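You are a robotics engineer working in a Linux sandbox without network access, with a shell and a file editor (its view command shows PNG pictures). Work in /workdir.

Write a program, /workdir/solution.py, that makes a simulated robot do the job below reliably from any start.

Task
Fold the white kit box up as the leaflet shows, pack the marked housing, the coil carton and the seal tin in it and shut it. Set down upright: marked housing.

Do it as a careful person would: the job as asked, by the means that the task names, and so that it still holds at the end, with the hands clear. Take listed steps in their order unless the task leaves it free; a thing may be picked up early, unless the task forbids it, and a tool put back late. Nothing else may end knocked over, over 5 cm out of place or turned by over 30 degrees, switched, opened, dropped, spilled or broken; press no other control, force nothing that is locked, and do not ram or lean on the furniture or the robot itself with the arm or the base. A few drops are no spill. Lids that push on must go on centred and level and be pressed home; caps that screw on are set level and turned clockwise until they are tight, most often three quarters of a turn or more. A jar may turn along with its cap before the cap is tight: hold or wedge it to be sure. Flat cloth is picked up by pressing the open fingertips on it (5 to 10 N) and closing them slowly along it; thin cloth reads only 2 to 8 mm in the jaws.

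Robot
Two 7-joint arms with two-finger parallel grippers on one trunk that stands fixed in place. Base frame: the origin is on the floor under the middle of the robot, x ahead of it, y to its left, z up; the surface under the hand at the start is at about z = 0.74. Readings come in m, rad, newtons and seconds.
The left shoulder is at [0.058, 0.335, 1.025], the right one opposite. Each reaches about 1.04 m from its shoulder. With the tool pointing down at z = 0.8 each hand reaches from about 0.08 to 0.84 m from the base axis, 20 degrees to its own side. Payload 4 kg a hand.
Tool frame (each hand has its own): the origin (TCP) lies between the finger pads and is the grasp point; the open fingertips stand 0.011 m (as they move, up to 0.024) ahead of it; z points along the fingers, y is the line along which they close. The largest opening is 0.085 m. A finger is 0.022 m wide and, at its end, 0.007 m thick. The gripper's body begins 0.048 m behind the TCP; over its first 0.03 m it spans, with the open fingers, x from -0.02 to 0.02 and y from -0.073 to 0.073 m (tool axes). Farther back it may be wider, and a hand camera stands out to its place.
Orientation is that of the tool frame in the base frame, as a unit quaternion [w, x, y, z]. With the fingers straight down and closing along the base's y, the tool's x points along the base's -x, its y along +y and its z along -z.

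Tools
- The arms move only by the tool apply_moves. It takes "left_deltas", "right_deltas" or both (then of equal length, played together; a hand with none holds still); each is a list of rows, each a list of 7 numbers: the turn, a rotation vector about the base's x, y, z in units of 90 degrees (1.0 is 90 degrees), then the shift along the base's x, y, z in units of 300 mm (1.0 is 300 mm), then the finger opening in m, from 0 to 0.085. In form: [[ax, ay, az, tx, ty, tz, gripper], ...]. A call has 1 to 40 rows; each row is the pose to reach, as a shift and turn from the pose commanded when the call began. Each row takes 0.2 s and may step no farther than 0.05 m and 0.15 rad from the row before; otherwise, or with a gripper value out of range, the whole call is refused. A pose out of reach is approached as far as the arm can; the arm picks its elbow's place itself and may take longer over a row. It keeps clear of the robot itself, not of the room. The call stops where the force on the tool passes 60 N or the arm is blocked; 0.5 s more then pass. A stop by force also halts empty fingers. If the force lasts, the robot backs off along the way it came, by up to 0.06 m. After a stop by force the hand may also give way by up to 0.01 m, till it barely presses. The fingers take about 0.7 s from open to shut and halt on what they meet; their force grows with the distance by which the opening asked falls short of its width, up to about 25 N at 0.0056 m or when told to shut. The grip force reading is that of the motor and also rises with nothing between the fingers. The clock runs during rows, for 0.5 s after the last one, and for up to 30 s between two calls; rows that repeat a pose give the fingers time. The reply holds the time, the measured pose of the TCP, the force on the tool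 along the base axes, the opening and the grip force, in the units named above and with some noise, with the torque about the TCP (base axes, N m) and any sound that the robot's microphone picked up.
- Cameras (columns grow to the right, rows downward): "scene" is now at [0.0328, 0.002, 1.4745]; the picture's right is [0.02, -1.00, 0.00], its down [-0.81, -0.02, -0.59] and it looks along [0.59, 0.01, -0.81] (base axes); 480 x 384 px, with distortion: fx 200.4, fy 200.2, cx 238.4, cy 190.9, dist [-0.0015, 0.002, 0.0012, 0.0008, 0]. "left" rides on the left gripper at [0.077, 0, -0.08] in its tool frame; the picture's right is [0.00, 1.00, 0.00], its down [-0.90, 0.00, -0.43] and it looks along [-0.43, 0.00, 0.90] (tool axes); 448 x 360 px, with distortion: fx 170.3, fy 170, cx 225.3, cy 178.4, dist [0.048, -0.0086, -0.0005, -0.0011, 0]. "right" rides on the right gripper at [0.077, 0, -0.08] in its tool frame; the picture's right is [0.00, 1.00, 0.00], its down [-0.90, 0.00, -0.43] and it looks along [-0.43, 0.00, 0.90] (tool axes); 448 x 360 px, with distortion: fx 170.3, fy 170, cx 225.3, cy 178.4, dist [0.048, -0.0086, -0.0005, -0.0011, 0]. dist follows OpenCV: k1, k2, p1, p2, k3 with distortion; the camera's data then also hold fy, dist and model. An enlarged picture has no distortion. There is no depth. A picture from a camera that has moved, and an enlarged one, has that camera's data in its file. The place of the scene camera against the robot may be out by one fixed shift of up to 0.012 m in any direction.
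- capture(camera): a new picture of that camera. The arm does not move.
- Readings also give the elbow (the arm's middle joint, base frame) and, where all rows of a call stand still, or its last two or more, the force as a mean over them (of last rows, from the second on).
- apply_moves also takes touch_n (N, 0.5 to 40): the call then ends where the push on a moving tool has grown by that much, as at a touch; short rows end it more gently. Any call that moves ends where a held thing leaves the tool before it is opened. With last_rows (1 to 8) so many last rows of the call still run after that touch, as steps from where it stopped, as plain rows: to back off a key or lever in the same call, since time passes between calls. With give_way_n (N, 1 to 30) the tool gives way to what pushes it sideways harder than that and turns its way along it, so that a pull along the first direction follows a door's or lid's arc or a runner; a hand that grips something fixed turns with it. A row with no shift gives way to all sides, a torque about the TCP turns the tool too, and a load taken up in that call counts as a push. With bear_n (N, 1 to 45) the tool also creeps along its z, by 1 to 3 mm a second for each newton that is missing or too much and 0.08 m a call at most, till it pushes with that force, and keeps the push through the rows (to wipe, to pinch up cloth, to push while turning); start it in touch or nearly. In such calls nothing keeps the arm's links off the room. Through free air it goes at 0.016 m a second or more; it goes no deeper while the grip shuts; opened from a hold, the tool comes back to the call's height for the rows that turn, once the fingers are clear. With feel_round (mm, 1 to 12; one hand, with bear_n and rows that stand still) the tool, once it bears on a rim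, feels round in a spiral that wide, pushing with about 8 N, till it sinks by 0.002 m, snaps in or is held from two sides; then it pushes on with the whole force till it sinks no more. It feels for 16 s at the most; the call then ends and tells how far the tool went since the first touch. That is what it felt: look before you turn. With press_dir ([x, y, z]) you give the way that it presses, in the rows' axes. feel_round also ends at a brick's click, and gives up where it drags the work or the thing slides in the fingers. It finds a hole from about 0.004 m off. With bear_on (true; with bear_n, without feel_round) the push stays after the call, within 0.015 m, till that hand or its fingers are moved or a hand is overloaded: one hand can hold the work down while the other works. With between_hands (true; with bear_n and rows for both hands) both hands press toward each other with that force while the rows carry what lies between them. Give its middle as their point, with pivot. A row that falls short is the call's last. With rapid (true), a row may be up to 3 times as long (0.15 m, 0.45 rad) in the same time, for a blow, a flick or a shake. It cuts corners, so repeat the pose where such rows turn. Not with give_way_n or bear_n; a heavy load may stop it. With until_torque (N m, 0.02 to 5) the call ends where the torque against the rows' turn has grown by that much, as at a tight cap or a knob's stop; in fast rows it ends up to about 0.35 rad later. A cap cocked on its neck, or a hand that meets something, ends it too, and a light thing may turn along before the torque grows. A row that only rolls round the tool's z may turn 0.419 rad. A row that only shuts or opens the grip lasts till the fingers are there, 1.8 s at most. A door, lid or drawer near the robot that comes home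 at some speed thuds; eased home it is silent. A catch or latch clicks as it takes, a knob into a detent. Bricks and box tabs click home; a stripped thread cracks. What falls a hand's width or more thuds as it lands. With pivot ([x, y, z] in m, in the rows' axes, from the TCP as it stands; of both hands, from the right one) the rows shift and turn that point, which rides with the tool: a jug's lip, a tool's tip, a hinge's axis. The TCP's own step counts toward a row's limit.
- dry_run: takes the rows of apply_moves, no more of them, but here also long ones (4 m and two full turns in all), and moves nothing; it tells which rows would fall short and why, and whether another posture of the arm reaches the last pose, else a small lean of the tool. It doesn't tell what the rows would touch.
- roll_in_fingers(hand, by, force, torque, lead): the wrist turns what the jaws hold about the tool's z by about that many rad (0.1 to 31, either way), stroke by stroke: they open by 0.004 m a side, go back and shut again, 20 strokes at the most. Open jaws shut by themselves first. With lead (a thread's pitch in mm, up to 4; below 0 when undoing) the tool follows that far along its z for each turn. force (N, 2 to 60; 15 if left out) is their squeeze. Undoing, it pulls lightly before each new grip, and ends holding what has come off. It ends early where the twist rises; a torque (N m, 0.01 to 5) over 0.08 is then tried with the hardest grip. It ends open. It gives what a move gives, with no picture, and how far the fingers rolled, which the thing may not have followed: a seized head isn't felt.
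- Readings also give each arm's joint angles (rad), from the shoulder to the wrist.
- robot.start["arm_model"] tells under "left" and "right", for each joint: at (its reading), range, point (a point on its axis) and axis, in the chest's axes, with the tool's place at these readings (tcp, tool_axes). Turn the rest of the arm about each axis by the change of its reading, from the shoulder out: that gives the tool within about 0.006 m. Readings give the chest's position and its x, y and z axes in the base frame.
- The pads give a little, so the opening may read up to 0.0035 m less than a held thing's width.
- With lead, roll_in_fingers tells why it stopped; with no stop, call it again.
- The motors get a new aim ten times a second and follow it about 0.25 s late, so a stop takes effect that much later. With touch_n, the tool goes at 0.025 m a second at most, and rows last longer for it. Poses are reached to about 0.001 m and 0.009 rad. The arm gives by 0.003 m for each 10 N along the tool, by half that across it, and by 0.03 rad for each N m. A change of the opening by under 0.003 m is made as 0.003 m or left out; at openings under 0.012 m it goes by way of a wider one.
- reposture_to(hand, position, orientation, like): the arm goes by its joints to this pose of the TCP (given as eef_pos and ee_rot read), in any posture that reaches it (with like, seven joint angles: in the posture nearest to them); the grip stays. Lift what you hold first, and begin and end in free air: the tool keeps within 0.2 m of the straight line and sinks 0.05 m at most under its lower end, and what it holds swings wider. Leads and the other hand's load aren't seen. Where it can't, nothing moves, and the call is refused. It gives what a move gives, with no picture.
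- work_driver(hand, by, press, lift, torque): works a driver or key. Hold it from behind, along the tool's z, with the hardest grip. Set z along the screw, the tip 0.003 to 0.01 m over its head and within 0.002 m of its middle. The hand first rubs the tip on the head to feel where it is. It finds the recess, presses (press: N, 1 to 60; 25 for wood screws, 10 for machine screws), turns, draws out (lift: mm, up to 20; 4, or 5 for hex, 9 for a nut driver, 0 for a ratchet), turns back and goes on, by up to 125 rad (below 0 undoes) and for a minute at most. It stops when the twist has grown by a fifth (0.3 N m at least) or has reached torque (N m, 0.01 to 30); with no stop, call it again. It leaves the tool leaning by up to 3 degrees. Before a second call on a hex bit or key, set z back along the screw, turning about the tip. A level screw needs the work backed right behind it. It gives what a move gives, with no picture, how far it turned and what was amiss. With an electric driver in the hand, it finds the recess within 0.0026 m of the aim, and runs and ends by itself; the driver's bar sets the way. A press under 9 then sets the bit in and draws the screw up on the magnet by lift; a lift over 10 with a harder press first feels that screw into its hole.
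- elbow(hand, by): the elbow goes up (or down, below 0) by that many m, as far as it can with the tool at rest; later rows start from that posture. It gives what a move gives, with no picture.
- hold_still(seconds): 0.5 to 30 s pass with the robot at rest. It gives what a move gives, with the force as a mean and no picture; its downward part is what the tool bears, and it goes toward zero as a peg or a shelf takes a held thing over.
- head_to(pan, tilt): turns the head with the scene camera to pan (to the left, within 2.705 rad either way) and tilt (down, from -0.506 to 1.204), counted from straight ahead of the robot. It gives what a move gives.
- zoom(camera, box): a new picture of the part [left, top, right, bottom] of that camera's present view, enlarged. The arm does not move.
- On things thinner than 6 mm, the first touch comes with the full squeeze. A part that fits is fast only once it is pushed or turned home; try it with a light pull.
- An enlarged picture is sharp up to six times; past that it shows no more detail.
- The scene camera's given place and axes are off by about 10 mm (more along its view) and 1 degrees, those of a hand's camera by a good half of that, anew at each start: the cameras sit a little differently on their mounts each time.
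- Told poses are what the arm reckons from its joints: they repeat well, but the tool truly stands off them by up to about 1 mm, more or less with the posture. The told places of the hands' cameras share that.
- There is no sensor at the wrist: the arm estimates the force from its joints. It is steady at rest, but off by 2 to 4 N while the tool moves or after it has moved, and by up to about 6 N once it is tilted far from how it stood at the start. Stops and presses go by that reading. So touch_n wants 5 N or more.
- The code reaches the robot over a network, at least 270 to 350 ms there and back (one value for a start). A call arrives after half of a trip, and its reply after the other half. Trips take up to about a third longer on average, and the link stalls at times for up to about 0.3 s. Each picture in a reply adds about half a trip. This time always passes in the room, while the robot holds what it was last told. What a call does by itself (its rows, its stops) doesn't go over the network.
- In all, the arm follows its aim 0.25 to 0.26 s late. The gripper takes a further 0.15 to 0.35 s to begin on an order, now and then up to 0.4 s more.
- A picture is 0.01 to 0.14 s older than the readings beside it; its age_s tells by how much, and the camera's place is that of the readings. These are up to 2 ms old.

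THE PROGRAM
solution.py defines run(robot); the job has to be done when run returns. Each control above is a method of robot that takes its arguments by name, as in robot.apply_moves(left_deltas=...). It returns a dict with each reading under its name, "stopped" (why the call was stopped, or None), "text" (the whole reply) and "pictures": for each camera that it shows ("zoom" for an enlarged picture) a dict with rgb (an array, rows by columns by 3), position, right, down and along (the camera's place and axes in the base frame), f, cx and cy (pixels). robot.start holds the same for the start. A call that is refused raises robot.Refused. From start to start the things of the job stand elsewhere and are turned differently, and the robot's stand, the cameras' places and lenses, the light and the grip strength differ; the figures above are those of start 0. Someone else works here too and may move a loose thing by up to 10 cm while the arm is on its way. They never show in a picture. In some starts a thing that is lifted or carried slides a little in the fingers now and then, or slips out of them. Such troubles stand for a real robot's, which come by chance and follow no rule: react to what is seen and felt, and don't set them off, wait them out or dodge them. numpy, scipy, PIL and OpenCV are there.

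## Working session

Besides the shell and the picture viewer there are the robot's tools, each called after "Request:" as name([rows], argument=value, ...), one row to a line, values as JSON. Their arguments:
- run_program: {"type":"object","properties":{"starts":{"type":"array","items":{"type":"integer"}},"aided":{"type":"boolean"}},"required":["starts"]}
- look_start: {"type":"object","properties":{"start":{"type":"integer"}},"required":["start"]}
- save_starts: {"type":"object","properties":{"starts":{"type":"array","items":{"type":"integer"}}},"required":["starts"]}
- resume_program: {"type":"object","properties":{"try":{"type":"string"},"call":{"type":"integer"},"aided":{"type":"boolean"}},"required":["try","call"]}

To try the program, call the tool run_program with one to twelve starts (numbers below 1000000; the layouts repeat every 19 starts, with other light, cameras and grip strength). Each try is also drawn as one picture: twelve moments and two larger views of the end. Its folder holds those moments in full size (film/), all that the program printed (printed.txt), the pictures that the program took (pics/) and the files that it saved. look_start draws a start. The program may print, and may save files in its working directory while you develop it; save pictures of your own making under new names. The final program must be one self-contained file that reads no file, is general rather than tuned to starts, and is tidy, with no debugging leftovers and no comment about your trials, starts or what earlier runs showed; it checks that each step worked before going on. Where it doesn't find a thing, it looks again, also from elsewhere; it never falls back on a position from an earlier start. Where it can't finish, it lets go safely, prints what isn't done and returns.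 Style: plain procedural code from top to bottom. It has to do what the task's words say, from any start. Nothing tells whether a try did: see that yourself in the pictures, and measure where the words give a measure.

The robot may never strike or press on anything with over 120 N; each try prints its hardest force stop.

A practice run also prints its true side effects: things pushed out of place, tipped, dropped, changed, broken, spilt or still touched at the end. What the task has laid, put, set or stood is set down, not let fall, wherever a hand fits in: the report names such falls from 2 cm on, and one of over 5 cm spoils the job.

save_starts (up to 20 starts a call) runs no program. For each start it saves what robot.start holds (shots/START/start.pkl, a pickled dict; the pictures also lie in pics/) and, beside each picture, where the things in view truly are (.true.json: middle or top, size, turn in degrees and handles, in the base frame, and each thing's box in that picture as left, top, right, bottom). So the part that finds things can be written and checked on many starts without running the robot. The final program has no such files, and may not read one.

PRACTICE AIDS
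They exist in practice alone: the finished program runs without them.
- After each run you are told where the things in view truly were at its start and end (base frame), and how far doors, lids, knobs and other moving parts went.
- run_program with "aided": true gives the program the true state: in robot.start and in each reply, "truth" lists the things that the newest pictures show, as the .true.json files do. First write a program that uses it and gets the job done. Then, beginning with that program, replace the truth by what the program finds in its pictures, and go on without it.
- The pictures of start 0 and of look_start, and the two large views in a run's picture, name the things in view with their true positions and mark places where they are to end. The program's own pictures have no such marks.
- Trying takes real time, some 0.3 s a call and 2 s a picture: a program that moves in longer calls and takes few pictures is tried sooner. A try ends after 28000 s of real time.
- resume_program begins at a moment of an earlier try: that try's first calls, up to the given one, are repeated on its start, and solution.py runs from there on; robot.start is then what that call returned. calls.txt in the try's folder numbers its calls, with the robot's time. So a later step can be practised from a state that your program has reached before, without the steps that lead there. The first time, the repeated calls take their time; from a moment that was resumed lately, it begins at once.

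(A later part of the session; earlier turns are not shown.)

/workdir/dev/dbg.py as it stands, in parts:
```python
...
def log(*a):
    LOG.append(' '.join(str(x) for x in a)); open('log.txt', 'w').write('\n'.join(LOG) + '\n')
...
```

```bash
cd /workdir; cat > dev/sum.sh <<'E'
#!/bin/bash
cd /workdir; n=${1:-$(ls -d runs/* | sort | tail -1 | cut -c6-8)}; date
for d in runs/${n}_*; do echo "== ${d#*_}: $(tail -1 $d/log.txt) | $(tail -1 $d/printed.txt | cut -c1-60)"; grep -E "SNAG|ERR|out of reach|clearing" $d/log.txt | cut -c1-170 | uniq -c; done
E
chmod +x dev/sum.sh; dev/sum.sh
```

```text
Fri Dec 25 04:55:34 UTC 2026
== start39: end t551 cpu 23 | Could not raise the wings: a panel of the box does not stay 
      1 SNAG raise the wings a panel of the box does not stay up
      1 ERR w
== start41: end t519 cpu 22 | Could not raise the sides: a panel of the box does not stay 
      1 SNAG raise the sides a panel of the box does not stay up
      1 ERR w
== start47: end t513 cpu 21 | Could not raise the wings: a panel of the box does not stay 
      1 SNAG raise the wings a panel of the box does not stay up
      1 ERR w
== start53: end t430 cpu 19 | 
      1 ERR w
== start55: end t454 cpu 20 | 
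      1 ERR w
```

```bash
cd /workdir; for d in runs/046_start*; do echo "== $d"; tail -15 $d/log.txt | cut -c1-260; done
```

```text
== runs/046_start39
  sight ousing t533 err [ 0.4 -1.1  0. ] box [ 163.9 -149.6   16.1] yaw -122 tilt=0 g85.0 F0 fz-3 tipz 74.2
  sight ousing t538 err [-0.4 -3.6 -0.5] box [ 163.9 -149.6   16.1] yaw -122 tilt=0 g85.0 F0 fz-3 tipz 74.2
  grip ousing t546 in tool [ 2.2 -0.4 13.9] box [ 165.  -150.4   16.1] yaw -122 tilt=0 g28.0 F30 fz-1 tipz 7.4
  lift ousing t548 in tool [ 2.2 -0.6 14.1] box [ 165.  -150.4   68.1] yaw -122 tilt=0 g28.0 F29 fz-4 tipz 59.6
  look v51 moved 0.0 q0.91 s0.54 err -1.9,-4.6,-0.2
ERR w
    return head_view(to_base(np.r_[points + (25, 25, 0), points - (25, 25, 0)]))
  File "solution.py", line 348, in head_view
    return take('scene', np.r_[middle - half, middle + half])
  File "solution.py", line 1238, in take
    pickle.dump({'view': keep, 'reply': rep, 'S': {k: x for k, x in S.items() if k not in ('robot', 'reply', 'head')}}, open('v%03d.pkl' % D['n'], 'wb'))
    ~~~~~~~~~~~^^^^^^^^^^^^^^^^^^^^^^^^^^^^^^^^^^^^^^^^^^^^^^^^^^^^^^^^^^^^^^^^^^^^^^^^^^^^^^^^^^^^^^^^^^^^^^^^^^^^^^^^^^^^^^^^^^^^^^^^^^^^^^^^^^^^^^^^^^
AttributeError: Can't get local object 'pick_up.<locals>.at'

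end t551 cpu 23
== runs/046_start41
  sight ousing t502 err [-0.5  0.9  0.2] box [  -8.4 -231.9   15.9] yaw -94 tilt=0 g84.8 F0 fz0 tipz 74.8
  sight ousing t506 err [-0.8 -0.8 -0.1] box [  -8.4 -231.9   15.9] yaw -94 tilt=0 g84.8 F0 fz-0 tipz 75.1
  grip ousing t514 in tool [ 1.   0.  14.3] box [  -9.4 -232.    15.9] yaw -94 tilt=0 g28.1 F40 fz-1 tipz 7.7
  lift ousing t516 in tool [-0.  -0.2 14.6] box [  -9.4 -233.    67.9] yaw -94 tilt=0 g28.1 F41 fz-1 tipz 60.0
  look v53 moved 0.0 q0.92 s0.56 err -1.1,-4.9,-0.1
ERR w
    return head_view(to_base(np.r_[points + (25, 25, 0), points - (25, 25, 0)]))
  File "solution.py", line 348, in head_view
    return take('scene', np.r_[middle - half, middle + half])
  File "solution.py", line 1238, in take
    pickle.dump({'view': keep, 'reply': rep, 'S': {k: x for k, x in S.items() if k not in ('robot', 'reply', 'head')}}, open('v%03d.pkl' % D['n'], 'wb'))
    ~~~~~~~~~~~^^^^^^^^^^^^^^^^^^^^^^^^^^^^^^^^^^^^^^^^^^^^^^^^^^^^^^^^^^^^^^^^^^^^^^^^^^^^^^^^^^^^^^^^^^^^^^^^^^^^^^^^^^^^^^^^^^^^^^^^^^^^^^^^^^^^^^^^^^
AttributeError: Can't get local object 'pick_up.<locals>.at'

end t519 cpu 22
== runs/046_start47
  sight ousing t491 err [-0.1 -0.8  0.4] box [  54.3 -411.3   15.9] yaw -158 tilt=0 g85.0 F0 fz1 tipz 75.1
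  sight ousing t498 err [-0.7 -1.7  0.1] box [  54.3 -411.3   15.9] yaw -158 tilt=0 g85.0 F0 fz-0 tipz 75.5
  grip ousing t507 in tool [ 1.2 -0.2 13.8] box [  54.3 -412.3   15.9] yaw -157 tilt=0 g28.1 F39 fz1 tipz 7.2
  lift ousing t508 in tool [ 0.8  0.1 13.4] box [  54.3 -412.3   68.9] yaw -157 tilt=0 g28.1 F39 fz-2 tipz 59.8
  look v48 moved 0.0 q0.91 s0.54 err -2.3,-6.7,0.1
ERR w
    return head_view(to_base(np.r_[points + (25, 25, 0), points - (25, 25, 0)]))
  File "solution.py", line 348, in head_view
    return take('scene', np.r_[middle - half, middle + half])
  File "solution.py", line 1238, in take
    pickle.dump({'view': keep, 'reply': rep, 'S': {k: x for k, x in S.items() if k not in ('robot', 'reply', 'head')}}, open('v%03d.pkl' % D['n'], 'wb'))
    ~~~~~~~~~~~^^^^^^^^^^^^^^^^^^^^^^^^^^^^^^^^^^^^^^^^^^^^^^^^^^^^^^^^^^^^^^^^^^^^^^^^^^^^^^^^^^^^^^^^^^^^^^^^^^^^^^^^^^^^^^^^^^^^^^^^^^^^^^^^^^^^^^^^^^
AttributeError: Can't get local object 'pick_up.<locals>.at'

end t513 cpu 21
== runs/046_start53
  sight ousing t416 err [ 0.6 -2.2  0.7] box [  88.6 -277.5   16. ] yaw 170 tilt=0 g85.0 F0 fz0 tipz 74.7
  grip ousing t424 in tool [ 1.1  0.3 14.8] box [  88.8 -279.5   16. ] yaw 171 tilt=0 g28.0 F24 fz-0 tipz 8.2
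  lift ousing t426 in tool [ 1.8  0.6 14.3] box [  87.8 -279.5   68. ] yaw 171 tilt=0 g28.0 F24 fz-1 tipz 59.7
   STOP stopped in row 7 (right hand): the held thing left the tool; the comma
  look v43 moved 0.0 q0.91 s0.60 err -2.5,-4.2,-0.4
ERR w
    return head_view(to_base(np.r_[points + (25, 25, 0), points - (25, 25, 0)]))
  File "solution.py", line 348, in head_view
    return take('scene', np.r_[middle - half, middle + half])
  File "solution.py", line 1238, in take
    pickle.dump({'view': keep, 'reply': rep, 'S': {k: x for k, x in S.items() if k not in ('robot', 'reply', 'head')}}, open('v%03d.pkl' % D['n'], 'wb'))
    ~~~~~~~~~~~^^^^^^^^^^^^^^^^^^^^^^^^^^^^^^^^^^^^^^^^^^^^^^^^^^^^^^^^^^^^^^^^^^^^^^^^^^^^^^^^^^^^^^^^^^^^^^^^^^^^^^^^^^^^^^^^^^^^^^^^^^^^^^^^^^^^^^^^^^
AttributeError: Can't get local object 'pick_up.<locals>.at'

end t430 cpu 19
== runs/046_start55
  sight ousing t436 err [-0.   0.4 -0.6] box [  82.8 -297.3   15.9] yaw 111 tilt=0 g85.0 F0 fz-2 tipz 76.3
  sight ousing t440 err [-0.2 -0.3 -0.7] box [  82.8 -297.3   15.9] yaw 111 tilt=0 g85.0 F0 fz-0 tipz 75.8
  grip ousing t449 in tool [-0.4 -0.7 14.6] box [  81.9 -298.4   15.9] yaw 110 tilt=0 g28.1 F35 fz0 tipz 8.0
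  lift ousing t450 in tool [ 0.3 -0.8 14.6] box [  81.9 -298.4   67.9] yaw 110 tilt=0 g28.1 F35 fz-3 tipz 60.0
  look v44 moved 0.0 q0.91 s0.56 err -1.5,-4.1,0.1
ERR w
    return head_view(to_base(np.r_[points + (25, 25, 0), points - (25, 25, 0)]))
  File "solution.py", line 348, in head_view
    return take('scene', np.r_[middle - half, middle + half])
  File "solution.py", line 1238, in take
    pickle.dump({'view': keep, 'reply': rep, 'S': {k: x for k, x in S.items() if k not in ('robot', 'reply', 'head')}}, open('v%03d.pkl' % D['n'], 'wb'))
    ~~~~~~~~~~~^^^^^^^^^^^^^^^^^^^^^^^^^^^^^^^^^^^^^^^^^^^^^^^^^^^^^^^^^^^^^^^^^^^^^^^^^^^^^^^^^^^^^^^^^^^^^^^^^^^^^^^^^^^^^^^^^^^^^^^^^^^^^^^^^^^^^^^^^^
AttributeError: Can't get local object 'pick_up.<locals>.at'

end t454 cpu 20
```

```bash
cd /workdir; wc -l dev/p*.py dev/dbg.py dev/mk.py; cat dev/p1_motion.py; cat dev/dbg.py; cat dev/mk.py
```

```text
  207 dev/p1_motion.py
  352 dev/p2_vision.py
  105 dev/p3_layout.py
  216 dev/p4_fold.py
  169 dev/p5_pack.py
   76 dev/p6_lid.py
   67 dev/p9_run.py
   87 dev/dbg.py
   32 dev/mk.py
 1311 total
"""Folds the white kit box up as its leaflet shows, packs it and shuts it.

Lengths are in mm, angles in degrees and forces in N. The box frame has its origin on the table
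under the middle of the box's floor, y toward the lid and z up.
"""
import re

import cv2
import numpy as np
from scipy.optimize import least_squares
from scipy.spatial.transform import Rotation as Rot

HANDS = ('left', 'right')
SIDE = {'left': 1, 'right': -1}
PARK = {'left': (400, 450, 1000), 'right': (400, -380, 1000)}
POSTURE = {'left': (-1.2, 0.38, -1.15, 1.79, 0.37, 1.21, 2.39), 'right': (-1.09, 0.36, -1.24, 1.84, 0.37, 1.2, 2.18)}
SHOULDER = {'left': (58, 335, 1025), 'right': (58, -335, 1025)}
WRIST = 310  # behind the TCP
CARD = 3.0
ITEMS = {'marked housing': (58, 27, 22), 'coil carton': (50, 36, 30), 'seal tin': (48, 48, 21)}
LABEL_RADIUS = 21.0  # of the tin's green label

# What is known so far: the robot, its last reply, the hands' aims, the box's place and its folds.
S = {}


class Snag(Exception):
    """A step did not go as it should."""


# ---------------------------------------------------------------- poses

def vec(*values):
    return np.array(values, float)


def cs(angle):
    return np.cos(np.radians(angle)), np.sin(np.radians(angle))


def wrap(angle):
    return (angle + 180) % 360 - 180


def about_z(angle):
    return Rot.from_euler('z', angle, degrees=True)


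def to_base(points, place=None):
    x, y, yaw = S['place'] if place is None else place
    return about_z(yaw).apply(points) + (x, y, S['table'])


def to_box(points):
    x, y, yaw = S['place']
    return about_z(-yaw).apply(np.asarray(points) - (x, y, S['table']))


def reach_of_tips(gap):
    """How far the fingertips stand ahead of the TCP."""
    return np.sqrt(57.5 ** 2 - (gap / 2 - 5.5) ** 2) - 34.3


def down(yaw=0, lean=0, toward=0):
    """The tool pointing down, turned by yaw, its body leaning toward a direction in the plane."""
    c, s = cs(toward)
    return Rot.from_rotvec(lean * vec(-s, c, 0), degrees=True) * about_z(yaw) * Rot.from_euler('y', 180, degrees=True)


def base_pose(point, turn, gap=0, offset=(0, 0, 0)):
    """The pose that brings a point of the tool (offset from between the fingertips) to a point of the base frame.

    The hand leans forward where its wrist would come nearer to a shoulder than the elbow allows.
    """
    while True:
        tcp = np.asarray(point) - turn.apply(vec(*offset) + (0, 0, reach_of_tips(gap)))
        if min(np.linalg.norm(tcp - turn.apply([0, 0, WRIST]) - SHOULDER[hand]) for hand in HANDS) > 256:
            return tcp, turn, gap
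        turn = Rot.from_euler('y', 0.5, degrees=True) * turn


def pose(point, turn, gap=0, offset=(0, 0, 0)):
    """The same with point and turn given in the box frame."""
    return base_pose(to_base(vec(*point)), about_z(S['place'][2]) * turn, gap, offset)


def shifted(hand, by):
    """The hand's present aim, shifted along the box's axes."""
    point, turn, gap = S[hand]
    return point + about_z(S['place'][2]).apply(vec(*by)), turn, gap


def measured(hand):
    reply = S['reply']
    w, x, y, z = reply[hand + '_ee_rot']
    gap = float(np.clip(1000 * reply[hand + '_gripper_width'], 0, 85))
    return 1000 * vec(*reply[hand + '_eef_pos']), Rot.from_quat([x, y, z, w]), gap


def tips(hand):
    """Where the middle between the fingertips is, in the base frame."""
    point, turn, gap = measured(hand)
    return point + turn.apply([0, 0, reach_of_tips(gap)])


def bearing(hand):
    """The upward force on the hand."""
    return S['reply'][hand + '_wrist_force'][2]


# ---------------------------------------------------------------- moving

def cut_into_rows(paths, step):
    """Equally long lists of poses for the hands, no two neighbours farther apart than a row may go."""
    rows = {hand: [S[hand]] for hand in paths}
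    for i in range(max(map(len, paths.values()))):
        legs = {hand: (rows[hand][-1], path[min(i, len(path) - 1)]) for hand, path in paths.items()}
        count = max(max(np.linalg.norm(b[0] - a[0]) / step, (b[1] * a[1].inv()).magnitude() / 0.13) for a, b in legs.values())
        count = max(1, int(np.ceil(count - 1e-6)))
        for hand, (a, b) in legs.items():
            turn = (b[1] * a[1].inv()).as_rotvec()
            for share in np.arange(1, count + 1) / count:
                rows[hand].append((a[0] + share * (b[0] - a[0]), Rot.from_rotvec(share * turn) * a[1], b[2]))
    return {hand: rows[hand][1:] for hand in rows}


def as_deltas(hand, rows):
    start, start_turn, _ = S[hand]
    return [np.r_[(turn * start_turn.inv()).as_rotvec() / (np.pi / 2), (point - start) / 300, gap / 1000].tolist()
            for point, turn, gap in rows]


def move(step=35, touch=None, roughly=False, **paths):
    """Takes one hand or both through a pose or a list of poses. With touch, tells whether it ended at a touch."""
    rows = cut_into_rows({hand: path if isinstance(path, list) else [path] for hand, path in paths.items()}, step)
    options = {'touch_n': touch} if touch else {}
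    while any(rows.values()):
        count = sum(np.cumprod([all((rows[hand][i][1] * S[hand][1].inv()).magnitude() < 2.8 for hand in rows)
                                for i in range(min(40, max(map(len, rows.values()))))]))
        deltas = {hand + '_deltas': as_deltas(hand, rows[hand][:count]) for hand in rows}
        reply = S['reply'] = S['robot'].apply_moves(**deltas, **options)
        S['heard'] += str(reply.get('heard', ''))
        stop, short = reply['stopped'], re.search(r'(left|right) hand out of reach.*?row (\d+)', reply['text'])
        if stop:
            aims = {hand: S[hand] for hand in HANDS}
            for hand in HANDS:
                S[hand] = (*measured(hand)[:2], aims[hand][2])
            if touch and 'as was asked' in stop:
                return True
            if 'held thing left' not in stop:
                raise Snag(stop)
            # Card that slides off a finger ends a call too, and both hands' aims are then set anew.
            done = int(re.search(r'row (\d+)', stop).group(1)) - 1
            rows = cut_into_rows({hand: rows[hand][done:] if hand in rows else [aims[hand]] for hand in HANDS}, step)
            continue
        done = int(short.group(2)) if short else count
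        for hand in rows:
            S[hand], rows[hand] = rows[hand][done - 1], rows[hand][done:]
        if short:
            hand = short.group(1)
            missing = np.linalg.norm(S[hand][0] - measured(hand)[0])
            S[hand] = (*measured(hand)[:2], S[hand][2])
            if missing > (25 if rows[hand] else 4):
                if roughly:
                    return False
                raise Snag('the %s hand does not reach' % hand)
            rows = cut_into_rows(rows, step)
    return False


def wait(seconds):
    S['reply'] = S['robot'].hold_still(seconds=seconds)


def raised(hand, height):
    """The hand's present aim, moved straight up until its fingertips are at least that high over the table."""
    point, turn, gap = S[hand]
    now = (point + turn.apply([0, 0, reach_of_tips(gap)]))[2] - S['table']
    return point + (0, 0, max(0, height - now)), turn, gap


def way_back(hand, goal, height):
    """The way straight up and on to a goal pose, turning the way round that takes the wrist off its stop."""
    lifted = raised(hand, height)
    wound = np.degrees(2.0 - S['reply'][hand + '_joint angles'][6])
    if wound < 120:
        return [lifted, goal]
    return [lifted, ((lifted[0] + goal[0]) / 2, about_z(-SIDE[hand] * wound / 2) * lifted[1], goal[2]), goal]


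def park(hands=HANDS):
    """Takes hands up and out of the head's view of the table."""
    move(**{hand: way_back(hand, (vec(*PARK[hand]), down(40 * SIDE[hand]), 85), 110) for hand in hands})


def get_ready():
    """Parks the arms in a posture that leaves the wrists room to turn, and turns the head to the table."""
    move(roughly=True, **{hand: (vec(*PARK[hand]), down(40 * SIDE[hand]), 85) for hand in HANDS})
    for hand in HANDS:
        if np.abs(vec(*S['reply'][hand + '_joint angles']) - POSTURE[hand]).max() > 1.2:
            S[hand] = vec(*PARK[hand]), down(40 * SIDE[hand]), 85
            x, y, z, w = S[hand][1].as_quat()
            S['reply'] = S['robot'].reposture_to(hand=hand, position=(S[hand][0] / 1000).tolist(),
                                                 orientation=[w, x, y, z], like=list(POSTURE[hand]))
    S['robot'].head_to(pan=0.12, tilt=1.03)
    S['head'] = camera_of(S['robot'].capture(camera='scene')['pictures']['scene'], 'scene')


# ======================================================== practice wrapper
import pickle, time, traceback
np.set_printoptions(precision=1, suppress=True, linewidth=200)
LOG = []; D = {'n': 0, 'truth': {}, 'saves': {}}
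def log(*a):
    LOG.append(' '.join(str(x) for x in a)); open('log.txt', 'w').write('\n'.join(LOG) + '\n')
NAMES = {'left side': ('side', -1), 'right side': ('side', 1), 'left front ear': ('ear', -1, -1), 'right front ear': ('ear', 1, -1), 'left back ear': ('ear', -1, 1), 'right back ear': ('ear', 1, 1), 'front wall': 'front wall', 'wall top': 'wall top', 'inner wall': 'inner wall', 'back wall': 'back wall', 'lid': 'lid', 'lid flap': 'flap', 'left lid wing': ('wing', -1), 'right lid wing': ('wing', 1)}
SHORT = dict(zip(NAMES.values(), 'Ls Rs LFe RFe LBe RBe F T I B Lid Fl Lw Rw'.split()))
PIV = {'left side': (-81.5, 0), 'right side': (81.5, 0), 'front wall': (0, -61.5), 'back wall': (0, 61.5)}
def true_state(r=None):
    T = {t['name']: t for t in (r or S['reply']).get('truth', [])}
    folds = {NAMES[n[14:]]: t['now'] for n, t in T.items() if n[14:] in NAMES}
    if 'white kit box' not in T: return None, folds, T
    b = T['white kit box']; A = [(0, 0)]; B = [b['centre'][:2]]
    for n, p in PIV.items():
        if 'white kit box ' + n in T: A.append(p); B.append(T['white kit box ' + n]['pivot'][:2])
    A = np.array(A, float); B = 1000 * np.array(B); yaw = b['yaw']
    if len(A) > 2:
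        a = (A - A.mean(0)) @ [1, 1j]; c = (B - B.mean(0)) @ [1, 1j]
        yaw += wrap(np.degrees(np.angle((c * a.conj()).sum())) - yaw) * 0.5
    xy = B.mean(0) - about_z(yaw).apply([*A.mean(0), 0])[:2]
    return vec(*xy, yaw), folds, T
def ftxt(f): return ' '.join('%s=%.0f' % (SHORT[k], f[k]) for k in SHORT if k in f and abs(f[k]) > 0.6)
def state(tag=''):
    p, f, T = true_state(); r = S['reply']
    if 'place' not in S: return
    h = ' '.join('%s %s F%s g%.0f' % (k[0].upper(), ','.join('%.0f' % v for v in to_box(tips(k))), ','.join('%.0f' % v for v in about_z(-S['place'][2]).apply(r[k + '_wrist_force'])), measured(k)[2]) for k in HANDS)
    log('  %s t%.0f' % (tag, r['t']), ftxt(f), '' if p is None else 'off %.1f,%.1f,%.1f' % (*to_box([*p[:2], 0])[:2], wrap(p[2] - S['place'][2])), '|', h)
class Spy:
    def __init__(s, robot): s.r = robot; s.start = robot.start; s.Refused = robot.Refused; D['calls'] = 0
    def __getattr__(s, k):
        def call(**kw):
            r = getattr(s.r, k)(**kw); D['calls'] += 1
            if k == 'zoom' and 'truth' in r: S['reply']['truth'] = r['truth']
            if r.get('stopped') and 'as was asked' not in r['stopped']: log('   STOP', r['stopped'][:70])
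            for key in r:
                if 'out of reach' in key or key == 'heard': log('   KEY', key, str(r[key])[:150])
            return r
        return call
_take = take
def take(name, frame, *a):
    v = _take(name, frame, *a); D['n'] += 1
    keep = {k: v[k] for k in ('name', 'rgb', 'at', 'f', 'axes', 'centre')}
    rep = {k: x for k, x in S['reply'].items() if k not in ('pictures', 'text')}
    pickle.dump({'view': keep, 'reply': rep, 'S': {k: x for k, x in S.items() if k not in ('robot', 'reply', 'head')}}, open('v%03d.pkl' % D['n'], 'wb'))
    return v
def checkpoint(tag):
    D['saves'][tag] = (S['reply']['t'], pickle.dumps({k: ({**x, 'rgb': np.zeros(x['rgb'].shape[:2] + (0,))} if k == 'head' else x) for k, x in S.items() if k not in ('robot', 'reply')}))
    pickle.dump(D['saves'], open('saves.pkl', 'wb'))

_agreement = agreement
def agreement(*a):
    D['q'] = _agreement(*a); return D['q']
_look = look
def look(*a):
    b = S['place']
    try: _look(*a)
    finally:
        p, f, T = true_state()
        log('  look v%d moved %.1f q%.2f s%.2f' % (D['n'], np.linalg.norm(S['place'][:2] - b[:2]), *D['q']), '' if p is None else 'err %.1f,%.1f,%.1f' % (*to_box([*p[:2], 0])[:2], wrap(p[2] - S['place'][2])), *['%s=%.0f(%s)' % (SHORT[n], fold(n), '%.0f' % f[n] if n in f else '?') for n in (a[0] if a else ())])
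def steps(*fs):
    for f in fs:
        checkpoint(f.__name__); log(f.__name__); f()
def item_views():
    v = table_view()
    for n in ITEMS:
        at = spot(v, n); log(n, at)
        for z, yaw in ((110, -10), (60, -90)):
            move(right=base_pose((*at, S['table'] + z), down(yaw), 85), roughly=True); take('right', (56, 0, 392, 270))
        head_view([(*at, 750)])
    park()
def item_log(tag, name, place=0):
    t = true_state()[2].get(name); txt = ''
    if t is not None:
        c = 1000 * vec(*t['centre']); p, q, g = measured('right')
        if place is None: txt = 'NONE res %.1f' % np.abs(D.get('fit', vec(9))).mean()
        elif np.ndim(place): txt = 'err %s' % vec(*(place[:2] - c[:2]), (place[2] - t['yaw'] + 90) % 180 - 90)
        else: txt = 'in tool %s' % q.inv().apply(c - p)
        txt += ' box %s yaw %.0f' % (to_box(c), t['yaw'] - S['place'][2]) + ''.join(' %s=%s' % (k, t[k]) for k in t if 'tilt' in k)
    log('  %s %s t%.0f' % (tag, name[-6:], S['reply']['t']), txt, 'g%.1f F%.0f fz%.0f tipz %.1f' % (measured('right')[2], S['reply']['right_grasp_force'], bearing('right'), tips('right')[2] - S['table']))
def skip(what):
    if D.get('from') and what != D['from']: return True
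    D['from'] = None
    if what == D.get('until'): raise Exception('until')
    checkpoint(what); log(what.upper())
_run = run
#!/usr/bin/env python3
"""mk.py                 clean solution.py
mk.py JOB [run:start 'step'] ['until step']   whole job with logging, from a checkpoint on
mk.py 'code' [run:start checkpoint]"""
import sys, glob, pickle, re
src = ''.join(open(f).read() for f in sorted(glob.glob('/workdir/dev/p[0-9]*.py')))
clean = re.sub(r'(?m)^ *(state\(|log\(|item_log\(|D\[|if skip\().*\n', '', src)
clean = re.sub(r'(?m); (state|log|item_log)\(.*$', '', clean)
open('/workdir/dev/core.py', 'w').write(clean)
if len(sys.argv) == 1:
    open('/workdir/solution.py', 'w').write(clean); sys.exit()
src += open('/workdir/dev/dbg.py').read()
open('/workdir/dev/full.py', 'w').write(src)
res = ''
if len(sys.argv) > 2 and sys.argv[2]:
    d = glob.glob('/workdir/runs/%03d_start%s' % (int(sys.argv[2].split(':')[0]), (sys.argv[2] + ':*').split(':')[1]))[0]
    t, blob = pickle.load(open(d + '/saves.pkl', 'rb'))[sys.argv[3]]
    calls = [l.split()[0] for l in open(d + '/calls.txt') if l.split()[0].isdigit() and abs(float(l.split()[1]) - t) < 0.11]
    res = 'S.update(pickle.loads(%r)); D["from"] = %r' % (blob, sys.argv[3])
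    print(d, t, 'call', calls)
code = '_run(Spy(robot))' if sys.argv[1] == 'JOB' else 'begin(Spy(robot))\n' + sys.argv[1]
src += '''
_begin = begin
def begin(robot):
    _begin(robot); D['until'] = %r; %s
def run(robot):
    try:
%s
    except Exception as e: log('ERR', traceback.format_exc()[-600:])
    log('end t%%.0f cpu %%.0f' %% (S['reply']['t'], time.process_time()))
''' % (sys.argv[4] if len(sys.argv) > 4 else None, res, '\n'.join('        ' + l for l in code.split('\n')))
open('/workdir/solution.py', 'w').write(src)
```

```bash
cd /workdir; cat dev/p2_vision.py
```

```text
# ---------------------------------------------------------------- the box's shape

def box_panels():
    """Each panel's parent, a point on its crease, the way it points away from that, and its outline on the flat blank."""
    def mirrored(*half):
        return list(half) + [(-x, y) for x, y in reversed(half)]

    panels = {
        'floor': (None, (0, 0), (0, 1), mirrored((81.5, -61.5), (81.5, 61.5))),
        'front wall': ('floor', (0, -61.5), (0, -1), mirrored((81.5, -61.5), (81.5, -104.5))),
        'wall top': ('front wall', (0, -104.5), (0, -1), mirrored((78.3, -104.5), (78.3, -111.3))),
        'inner wall': ('wall top', (0, -111.3), (0, -1), mirrored(
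            (77.5, -111.3), (74.5, -151), (61, -151), (60, -153.5), (28, -153.5), (27, -151))),
        'back wall': ('floor', (0, 61.5), (0, 1), mirrored((80.7, 61.5), (80.7, 104.6))),
        'lid': ('back wall', (0, 104.6), (0, 1), mirrored((77.3, 104.6), (77.3, 217.8))),
        'flap': ('lid', (0, 217.8), (0, 1), mirrored((71.5, 217.8), (60.5, 251.8))),
    }
    for sx in (-1, 1):
        def sided(*points):
            return [(sx * x, y) for x, y in points]

        panels['side', sx] = ('floor', (sx * 81.5, 0), (sx, 0), sided((81.5, -58.3), (123.3, -58.3), (123.3, 58.3), (81.5, 58.3)))
        panels['wing', sx] = ('lid', (sx * 77.3, 0), (sx, 0), sided(
            (77.3, 110), (88, 116), (98, 125), (106, 136), (111.3, 148), (111.3, 197), (77.3, 210)))
        for sy, end in ((-1, 112.3), (1, 107.7)):
            panels['ear', sx, sy] = (('side', sx), (0, sy * 58.3), (0, sy), sided(
                (83.7, sy * 58.3), (122, sy * 58.3), (122, sy * (end - 19.3)), (112, sy * end), (83.7, sy * end)))
    return panels


def cut_edges(name):
    """For each edge of a panel: is it bare cut card (dark), and not a crease (white)?"""
    outline = np.array(PANELS[name][3])
    middles = (outline + np.roll(outline, -1, 0)) / 2
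    creases = [(at, way) for other, (parent, at, way, _) in PANELS.items() if parent and name in (other, parent)]
    return np.all([np.abs((middles - at) @ way) > 0.1 for at, way in creases], 0)


PANELS = box_panels()
BLANK_MIDDLE = (0, 50)
CUT = {name: cut_edges(name) for name in PANELS}


def folded(folds):
    """The under and upper face of each panel in the box frame, for the given fold angles."""
    frames, faces = {None: (np.eye(3), np.zeros(3))}, {}
    for name, (parent, at, way, outline) in PANELS.items():
        turn, shift = frames[parent]
        if folds.get(name):
            fold = cv2.Rodrigues(np.radians(folds[name]) * vec(way[1], -way[0], 0))[0]
            crease = vec(*at, CARD / 2)
            turn, shift = turn @ fold, shift + turn @ (crease - fold @ crease)
        frames[name] = turn, shift
        under = np.array(outline) @ turn[:, :2].T + shift
        faces[name] = under, under + CARD * turn[:, 2]
    return faces


# ---------------------------------------------------------------- pictures

def camera_of(picture, name):
    return {'name': name, 'rgb': picture['rgb'], 'at': 1000 * vec(*picture['position']), 'f': picture['f'],
            'axes': np.array([picture['right'], picture['down'], picture['along']], float),
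            'centre': vec(picture['cx'], picture['cy'])}


def project(view, points, error=None):
    """Pixels of base-frame points, allowing for the camera's error: a shift, a turn and a change of focal length in per cent."""
    error = S['error'][view['name']] if error is None else error
    seen = (np.asarray(points) - view['at']) @ view['axes'].T - error[:3]
    seen = seen @ cv2.Rodrigues(np.radians(error[3:6]))[0]
    return view['f'] * (1 + error[6] / 100) * seen[..., :2] / np.maximum(seen[..., 2:], 20) + view['centre']


def ramp(values, low, high):
    return np.clip((values - low) / (high - low), 0, 1)


def colours(image):
    """The colours of the white card and of the table in a picture that shows both."""
    pixels = image[::3, ::3].reshape(-1, 3)
    warmth = pixels[:, 0] / (pixels[:, 2] + 10)
    wood = np.median(pixels[warmth >= np.percentile(warmth, 80)], 0)
    bright = pixels[pixels.min(1) >= min(1.9 * wood[2], np.percentile(pixels.min(1), 98))]
    return np.median(bright[bright[:, 1] >= np.median(bright[:, 1])], 0), wood


def whiteness(image, wood, enough):
    """1 on white card, which is paler than the table by enough; 0 on the table, on cut edges and on coloured things."""
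    grey = wood.min() / wood.max()
    pale = (image.min(2) / image.max(2) - grey) / (1 - grey)
    return (ramp(pale, 0.3, enough) * ramp(image.min(2), 0.8 * wood.min(), 1.2 * wood.min())).astype(np.float32)


def clear_of_robot(view):
    """1 where neither arm stands in the picture."""
    def corners(x, y, z):
        return np.array([(i, j, k) for i in x for j in y for k in z], float)

    clear = np.ones(view['rgb'].shape[:2], np.uint8)
    for hand in HANDS:
        point, turn, gap = measured(hand)
        parts = [np.r_[corners((-16, 16), (side * (gap / 2 - 4), side * (gap / 2 + 16)), [reach_of_tips(gap) + 4]),
                       corners((-22, 22), (0, side * (gap / 4 + 56)), [-45, -80])] for side in (-1, 1)]
        if hand != view['name']:
            parts += [corners((-44, 44), (-46, 46), (-55, -160)), corners((0, 102), (-22, 22), (-62, -112)),
                      corners((0, 92), (-54, 54), (-140, -200)), corners((-50, 50), (-50, 50), (-140, -360))]
        parts = [point + turn.apply(part) for part in parts]
        if hand != view['name']:
            cube = corners(*[(-52, 52)] * 3)
            parts.append(np.r_[cube + point + turn.apply([0, 0, -310]), cube + 1000 * vec(*S['reply'][hand + '_elbow'])])
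        for part in parts:
            if ((part - view['at']) @ view['axes'][2]).min() > 0:
                cv2.fillConvexPoly(clear, cv2.convexHull(project(view, part).astype(np.int32)), 0)
    return clear.astype(np.float32)


def worked_up(view, shows_card):
    """A view with the maps that the searches need; its image is balanced so that the white card reads 1."""
    image = cv2.GaussianBlur(view['rgb'].astype(np.float32), (0, 0), 0.6) + 1
    if shows_card:
        S['colours'][view['name']] = colours(image)
    card, wood = S['colours'][view['name']]
    # The head also sees walls in shade; the hands see the table's sheen.
    white = whiteness(image / card, wood / card, 0.6 if view['name'] == 'scene' else 0.85)
    return {**view, 'image': image / card, 'wood': wood / card, 'white': white, 'clear': clear_of_robot(view)}


def take(name, frame, shows_card=True):
    reply = S['robot'].zoom(camera=name, box=[int(edge) for edge in frame])
    return worked_up(camera_of(reply['pictures']['zoom'], name), shows_card)


def head_view(points):
    """The head's picture of a group of base-frame points."""
    size = vec(*S['head']['rgb'].shape[1::-1])
    pixels = project(S['head'], points)
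    half = size * np.clip((np.ptp(pixels, axis=0) / size).max(), 1 / 6, 1) / 2
    middle = np.clip((pixels.min(0) + pixels.max(0)) / 2, half, size - half)
    return take('scene', np.r_[middle - half, middle + half])


# ---------------------------------------------------------------- finding the box

def drawn(view, place, folds, error=None):
    """The whiteness that the box would have in a view."""
    height, width = view['white'].shape
    canvas = np.zeros((2 * height, 2 * width), np.uint8)
    c, s = cs(place[2])
    turn, shift = np.array([[c, s, 0], [-s, c, 0], [0, 0, 1]]), vec(place[0], place[1], S['table'])
    eye = (view['at'] - shift) @ turn.T
    faces = folded(folds)
    for name in sorted(faces, key=lambda n: (faces[n][0][:, 2].max() > 8, -np.linalg.norm(faces[n][0].mean(0) - eye))):
        under, upper = faces[name]
        far, near = (under, upper) if (eye - under[0]) @ (upper[0] - under[0]) > 0 else (upper, under)
        far, near = np.round(32 * project(view, np.array([far, near]) @ turn + shift, error) + 8).astype(np.int32)
        for i, cut in enumerate(CUT[name]):
            j = (i + 1) % len(near)
            cv2.fillConvexPoly(canvas, np.array([near[i], near[j], far[j], far[i]]), 0 if cut else 255, shift=4)
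        cv2.fillPoly(canvas, [near], 255, shift=4)
    return cv2.resize(canvas, (width, height), interpolation=cv2.INTER_AREA).astype(np.float32) / 255


def mismatch(view, place, folds, blur, error=None):
    """The picture less the drawn box, blurred by so many pixels and thinned out to match."""
    difference = cv2.GaussianBlur(view['clear'] * (view['white'] - drawn(view, place, folds, error)), (0, 0), blur)
    return difference[::int(blur), ::int(blur)].ravel()


def adjust(misfit, values, scales, spreads, blurs):
    """Damped least squares, coarse to fine. misfit(values, blur) is made small; spreads tie the values to their start."""
    start, values = vec(*values), vec(*values)
    for blur in blurs:
        steps = np.diag(scales) * np.sqrt(blur)
        slopes = np.array([(misfit(values + step, blur) - misfit(values - step, blur)) / (2 * step.sum()) for step in steps])
        used = np.abs(slopes).max(0) > 0
        slopes = slopes[:, used].astype(float)
        for _ in range(4):
            rest = misfit(values, blur)[used]
            weighted = slopes / (1 + (rest / 0.3) ** 2)
            tie = 0.3 / np.square(spreads)
            values -= np.linalg.solve(weighted @ slopes.T + np.diag(tie), weighted @ rest + tie * (values - start))
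    return values


def agreement(view, place, folds, blur=4):
    """How well the drawn box's edges show in the picture (1 at best), and the share of them that is in clear view."""
    def edges(image):
        return cv2.GaussianBlur(image, (0, 0), blur) - cv2.GaussianBlur(image, (0, 0), 2.5 * blur)

    expected = edges(drawn(view, place, folds))
    clear = cv2.erode(view['clear'], np.ones((int(5 * blur),) * 2))
    in_view = (clear * expected ** 2).sum() + 1e-6
    return (clear * expected * edges(view['white'])).sum() / in_view, in_view / ((expected ** 2).sum() + 1e-6)


GRID = np.stack(np.mgrid[60:940:4, -440:700:4], -1).astype(float)


def from_above(view, image, height=0):
    """An image of a view, laid out on GRID at a height over the table."""
    pixels = project(view, np.dstack([GRID, np.full(GRID.shape[:2], S['table'] + height)])).astype(np.float32)
    return cv2.remap(image, pixels[..., 0], pixels[..., 1], cv2.INTER_LINEAR)


def search_table(view, yaws):
    """The place anywhere on the table where the box fits the picture best."""
    seen = from_above(view, view['clear'] * (2 * view['white'] - 1))
    row, column, half = 95, 140, 75
    best = []
    for yaw in yaws:
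        shape = from_above(view, drawn(view, (*GRID[row, column], yaw), S['folds']))
        shape = shape[row - half:row + half + 1, column - half:column + half + 1]
        pattern = 3 * shape - 2 * cv2.dilate(shape, np.ones((13, 13)))
        score = cv2.filter2D(seen, -1, pattern, borderType=cv2.BORDER_CONSTANT)
        best.append((score.max(), *GRID[np.unravel_index(score.argmax(), score.shape)], yaw))
    return vec(*max(best)[1:])


def fit_box(view, place, folds, free=()):
    """The box's place and the angles of the free folds, fitted to a view."""
    def angles(values):
        return {**folds, **dict(zip(free, values[3:]))}

    values = adjust(lambda v, blur: mismatch(view, v[:3], angles(v), blur), [*place] + [folds[name] for name in free],
                    [0.7, 0.7, 0.4] + [1.5] * len(free), [30, 30, 15] + [6] * len(free), (8, 3, 1.5))
    return values[:3], angles(values)


def table_view():
    return head_view([(x, y, S['table']) for x in (170, 840) for y in (-330, 560)])


def box_view(folds):
    points = np.concatenate([upper for _, upper in folded(folds).values()])
    return head_view(to_base(np.r_[points + (25, 25, 0), points - (25, 25, 0)]))


def find_box(yaws):
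    """Looks for the box all over the table and keeps its place."""
    for _ in range(3):
        view = table_view()
        place, _ = fit_box(view, search_table(view, yaws), S['folds'])
        quality, share = agreement(view, place, S['folds'])
        if quality > 0.6 and share > 0.25:
            S['place'] = place
            return view
        park()
    raise Snag('the box is not to be seen')


def look(*guesses):
    """Fits the box anew in the head's picture. Of the guesses at some folds (the likeliest first) the best is refined."""
    known = S['folds']
    likeliest = {**known, **guesses[0]} if guesses else known
    sides = [name for name in known if name[0] == 'side' and known[name] > 60]
    view = box_view(likeliest)
    place, folds = fit_box(view, S['place'], likeliest, sides)
    if guesses:
        best = min(guesses, key=lambda guess: np.square(mismatch(view, place, {**folds, **guess}, 2)).sum())
        place, folds = fit_box(view, place, {**folds, **best}, list(dict.fromkeys([*best, *sides])))
    quality, share = agreement(view, place, folds)
    if quality < 0.45 or share < 0.1:
        raise Snag('the box does not look as it should')
    S['place'], S['folds'] = place, folds


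def angle_of(name, likely):
    """Measures a fold."""
    look(*({name: angle} for angle in (likely, *range(0, 130, 10))))
    return S['folds'][name]


def calibrate(stations):
    """Measures how the cameras sit on their mounts, from pictures of the flat blank taken at stations round it."""
    views = []
    middle = to_base(vec(*BLANK_MIDDLE, 0))
    for hand in stations:
        for x, y, z, yaw in stations[hand]:
            move(**{hand: base_pose(middle + (x, y, z), down(yaw), 85)}, roughly=True)
            views.append(take(hand, (56, 0, 392, 270)))
        park([hand])
    views.append(box_view({}))
    names = [*stations, 'scene']

    def errors(values):
        return dict(zip(names, values[3:].reshape(-1, 7)))

    def misfit(values, blur):
        return np.concatenate([(0.25 if view['name'] == 'right' else 1) * mismatch(view, values[:3], {}, blur, errors(values)[view['name']])
                               for view in views])

    values = adjust(misfit, np.r_[S['place'], np.zeros(7 * len(names))],
                    [0.7, 0.7, 0.4] + [0.7, 0.7, 1.5, 0.1, 0.1, 0.2, 0.4] * len(names),
                    [100, 100, 10] + [6, 6, 8, 0.6, 0.6, 0.6, 1] * len(stations) + [12, 12, 25, 1.2, 1.2, 1.2, 2], (20, 8, 3, 1.5))
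    errors_before = dict(S['error'])
    S['error'].update(errors(values))
    if any(agreement(view, values[:3], {}, 1.5)[0] < (0.25 if view['name'] == 'right' else 0.5) for view in views):
        S['error'] = errors_before
        raise Snag('the pictures of the blank do not agree')
    S['place'] = values[:3]


# ---------------------------------------------------------------- finding the things to pack

def item_colour(view, name):
    """1 where a view shows the item's colour."""
    red, green, blue = np.moveaxis(view['image'], 2, 0)
    if name == 'marked housing':
        found = (blue > 1.25 * green) & (red > 1.12 * green) & (blue > 0.1)
    elif name == 'coil carton':
        found = (red > 1.5 * blue * view['wood'][0] / view['wood'][2]) & (red > 1.55 * green) & (green > 1.4 * blue)
    else:
        found = (green > 1.2 * red) & (green > 1.1 * blue)
    return found.astype(np.float32)


def spot(view, name):
    """Roughly where an item stands, or None."""
    seen = from_above(view, view['clear'] * item_colour(view, name), 0.7 * ITEMS[name][2]) > 0.5
    seen = cv2.morphologyEx(seen.astype(np.uint8), cv2.MORPH_CLOSE, np.ones((3, 3)))
    count, labels, stats, _ = cv2.connectedComponentsWithStats(cv2.morphologyEx(seen, cv2.MORPH_OPEN, np.ones((3, 3))))
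    blobs = [(stats[i, 4], *GRID[labels == i].mean(0)) for i in range(1, count) if stats[i, 4] > 25 and stats[i, 2:4].max() < 26]
    blobs = [blob for blob in blobs if blob[2] < 480]
    return vec(*max(blobs)[1:]) if blobs else None


def fit_item(view, name, floor=0):
    """An item's place (x, y, yaw), from the outline of its colour in a close view; None unless it is seen whole."""
    length, width, height = ITEMS[name]
    ways = np.array(cs(np.arange(0, 360, 10)))
    if name == 'seal tin':
        corners = np.c_[LABEL_RADIUS * ways.T, np.full(36, floor + height)]
    else:
        corners = np.array([(x * length / 2, y * width / 2, floor + z) for x in (-1, 1) for y in (-1, 1) for z in (0, height)])
    mask = cv2.morphologyEx(item_colour(view, name).astype(np.uint8), cv2.MORPH_OPEN, np.ones((3, 3)))
    count, labels, stats, _ = cv2.connectedComponentsWithStats(cv2.dilate(mask, np.ones((7, 7))))
    if count < 2 or stats[1:, 4].max() < 300:
        return None
    pixels = np.argwhere(mask * (labels == 1 + stats[1:, 4].argmax()))[:, ::-1]
    ray = np.r_[(pixels.mean(0) - view['centre']) / view['f'], 1] @ view['axes']
    depth = (S['table'] + floor + height - view['at'][2]) / ray[2]
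    extents = (pixels @ ways).max(0) + 0.5

    def misfit(place):
        return ((project(view, to_base(corners, place)) @ ways).max(0) - extents) * depth / view['f']

    fits = [least_squares(misfit, (*(view['at'] + depth * ray)[:2], yaw), loss='soft_l1') for yaw in (0, 45, 90, 135)]
    best = min(fits, key=lambda fit: fit.cost)
    D['fit'] = best.fun
    return best.x if np.abs(best.fun).mean() < 1.8 else None
```

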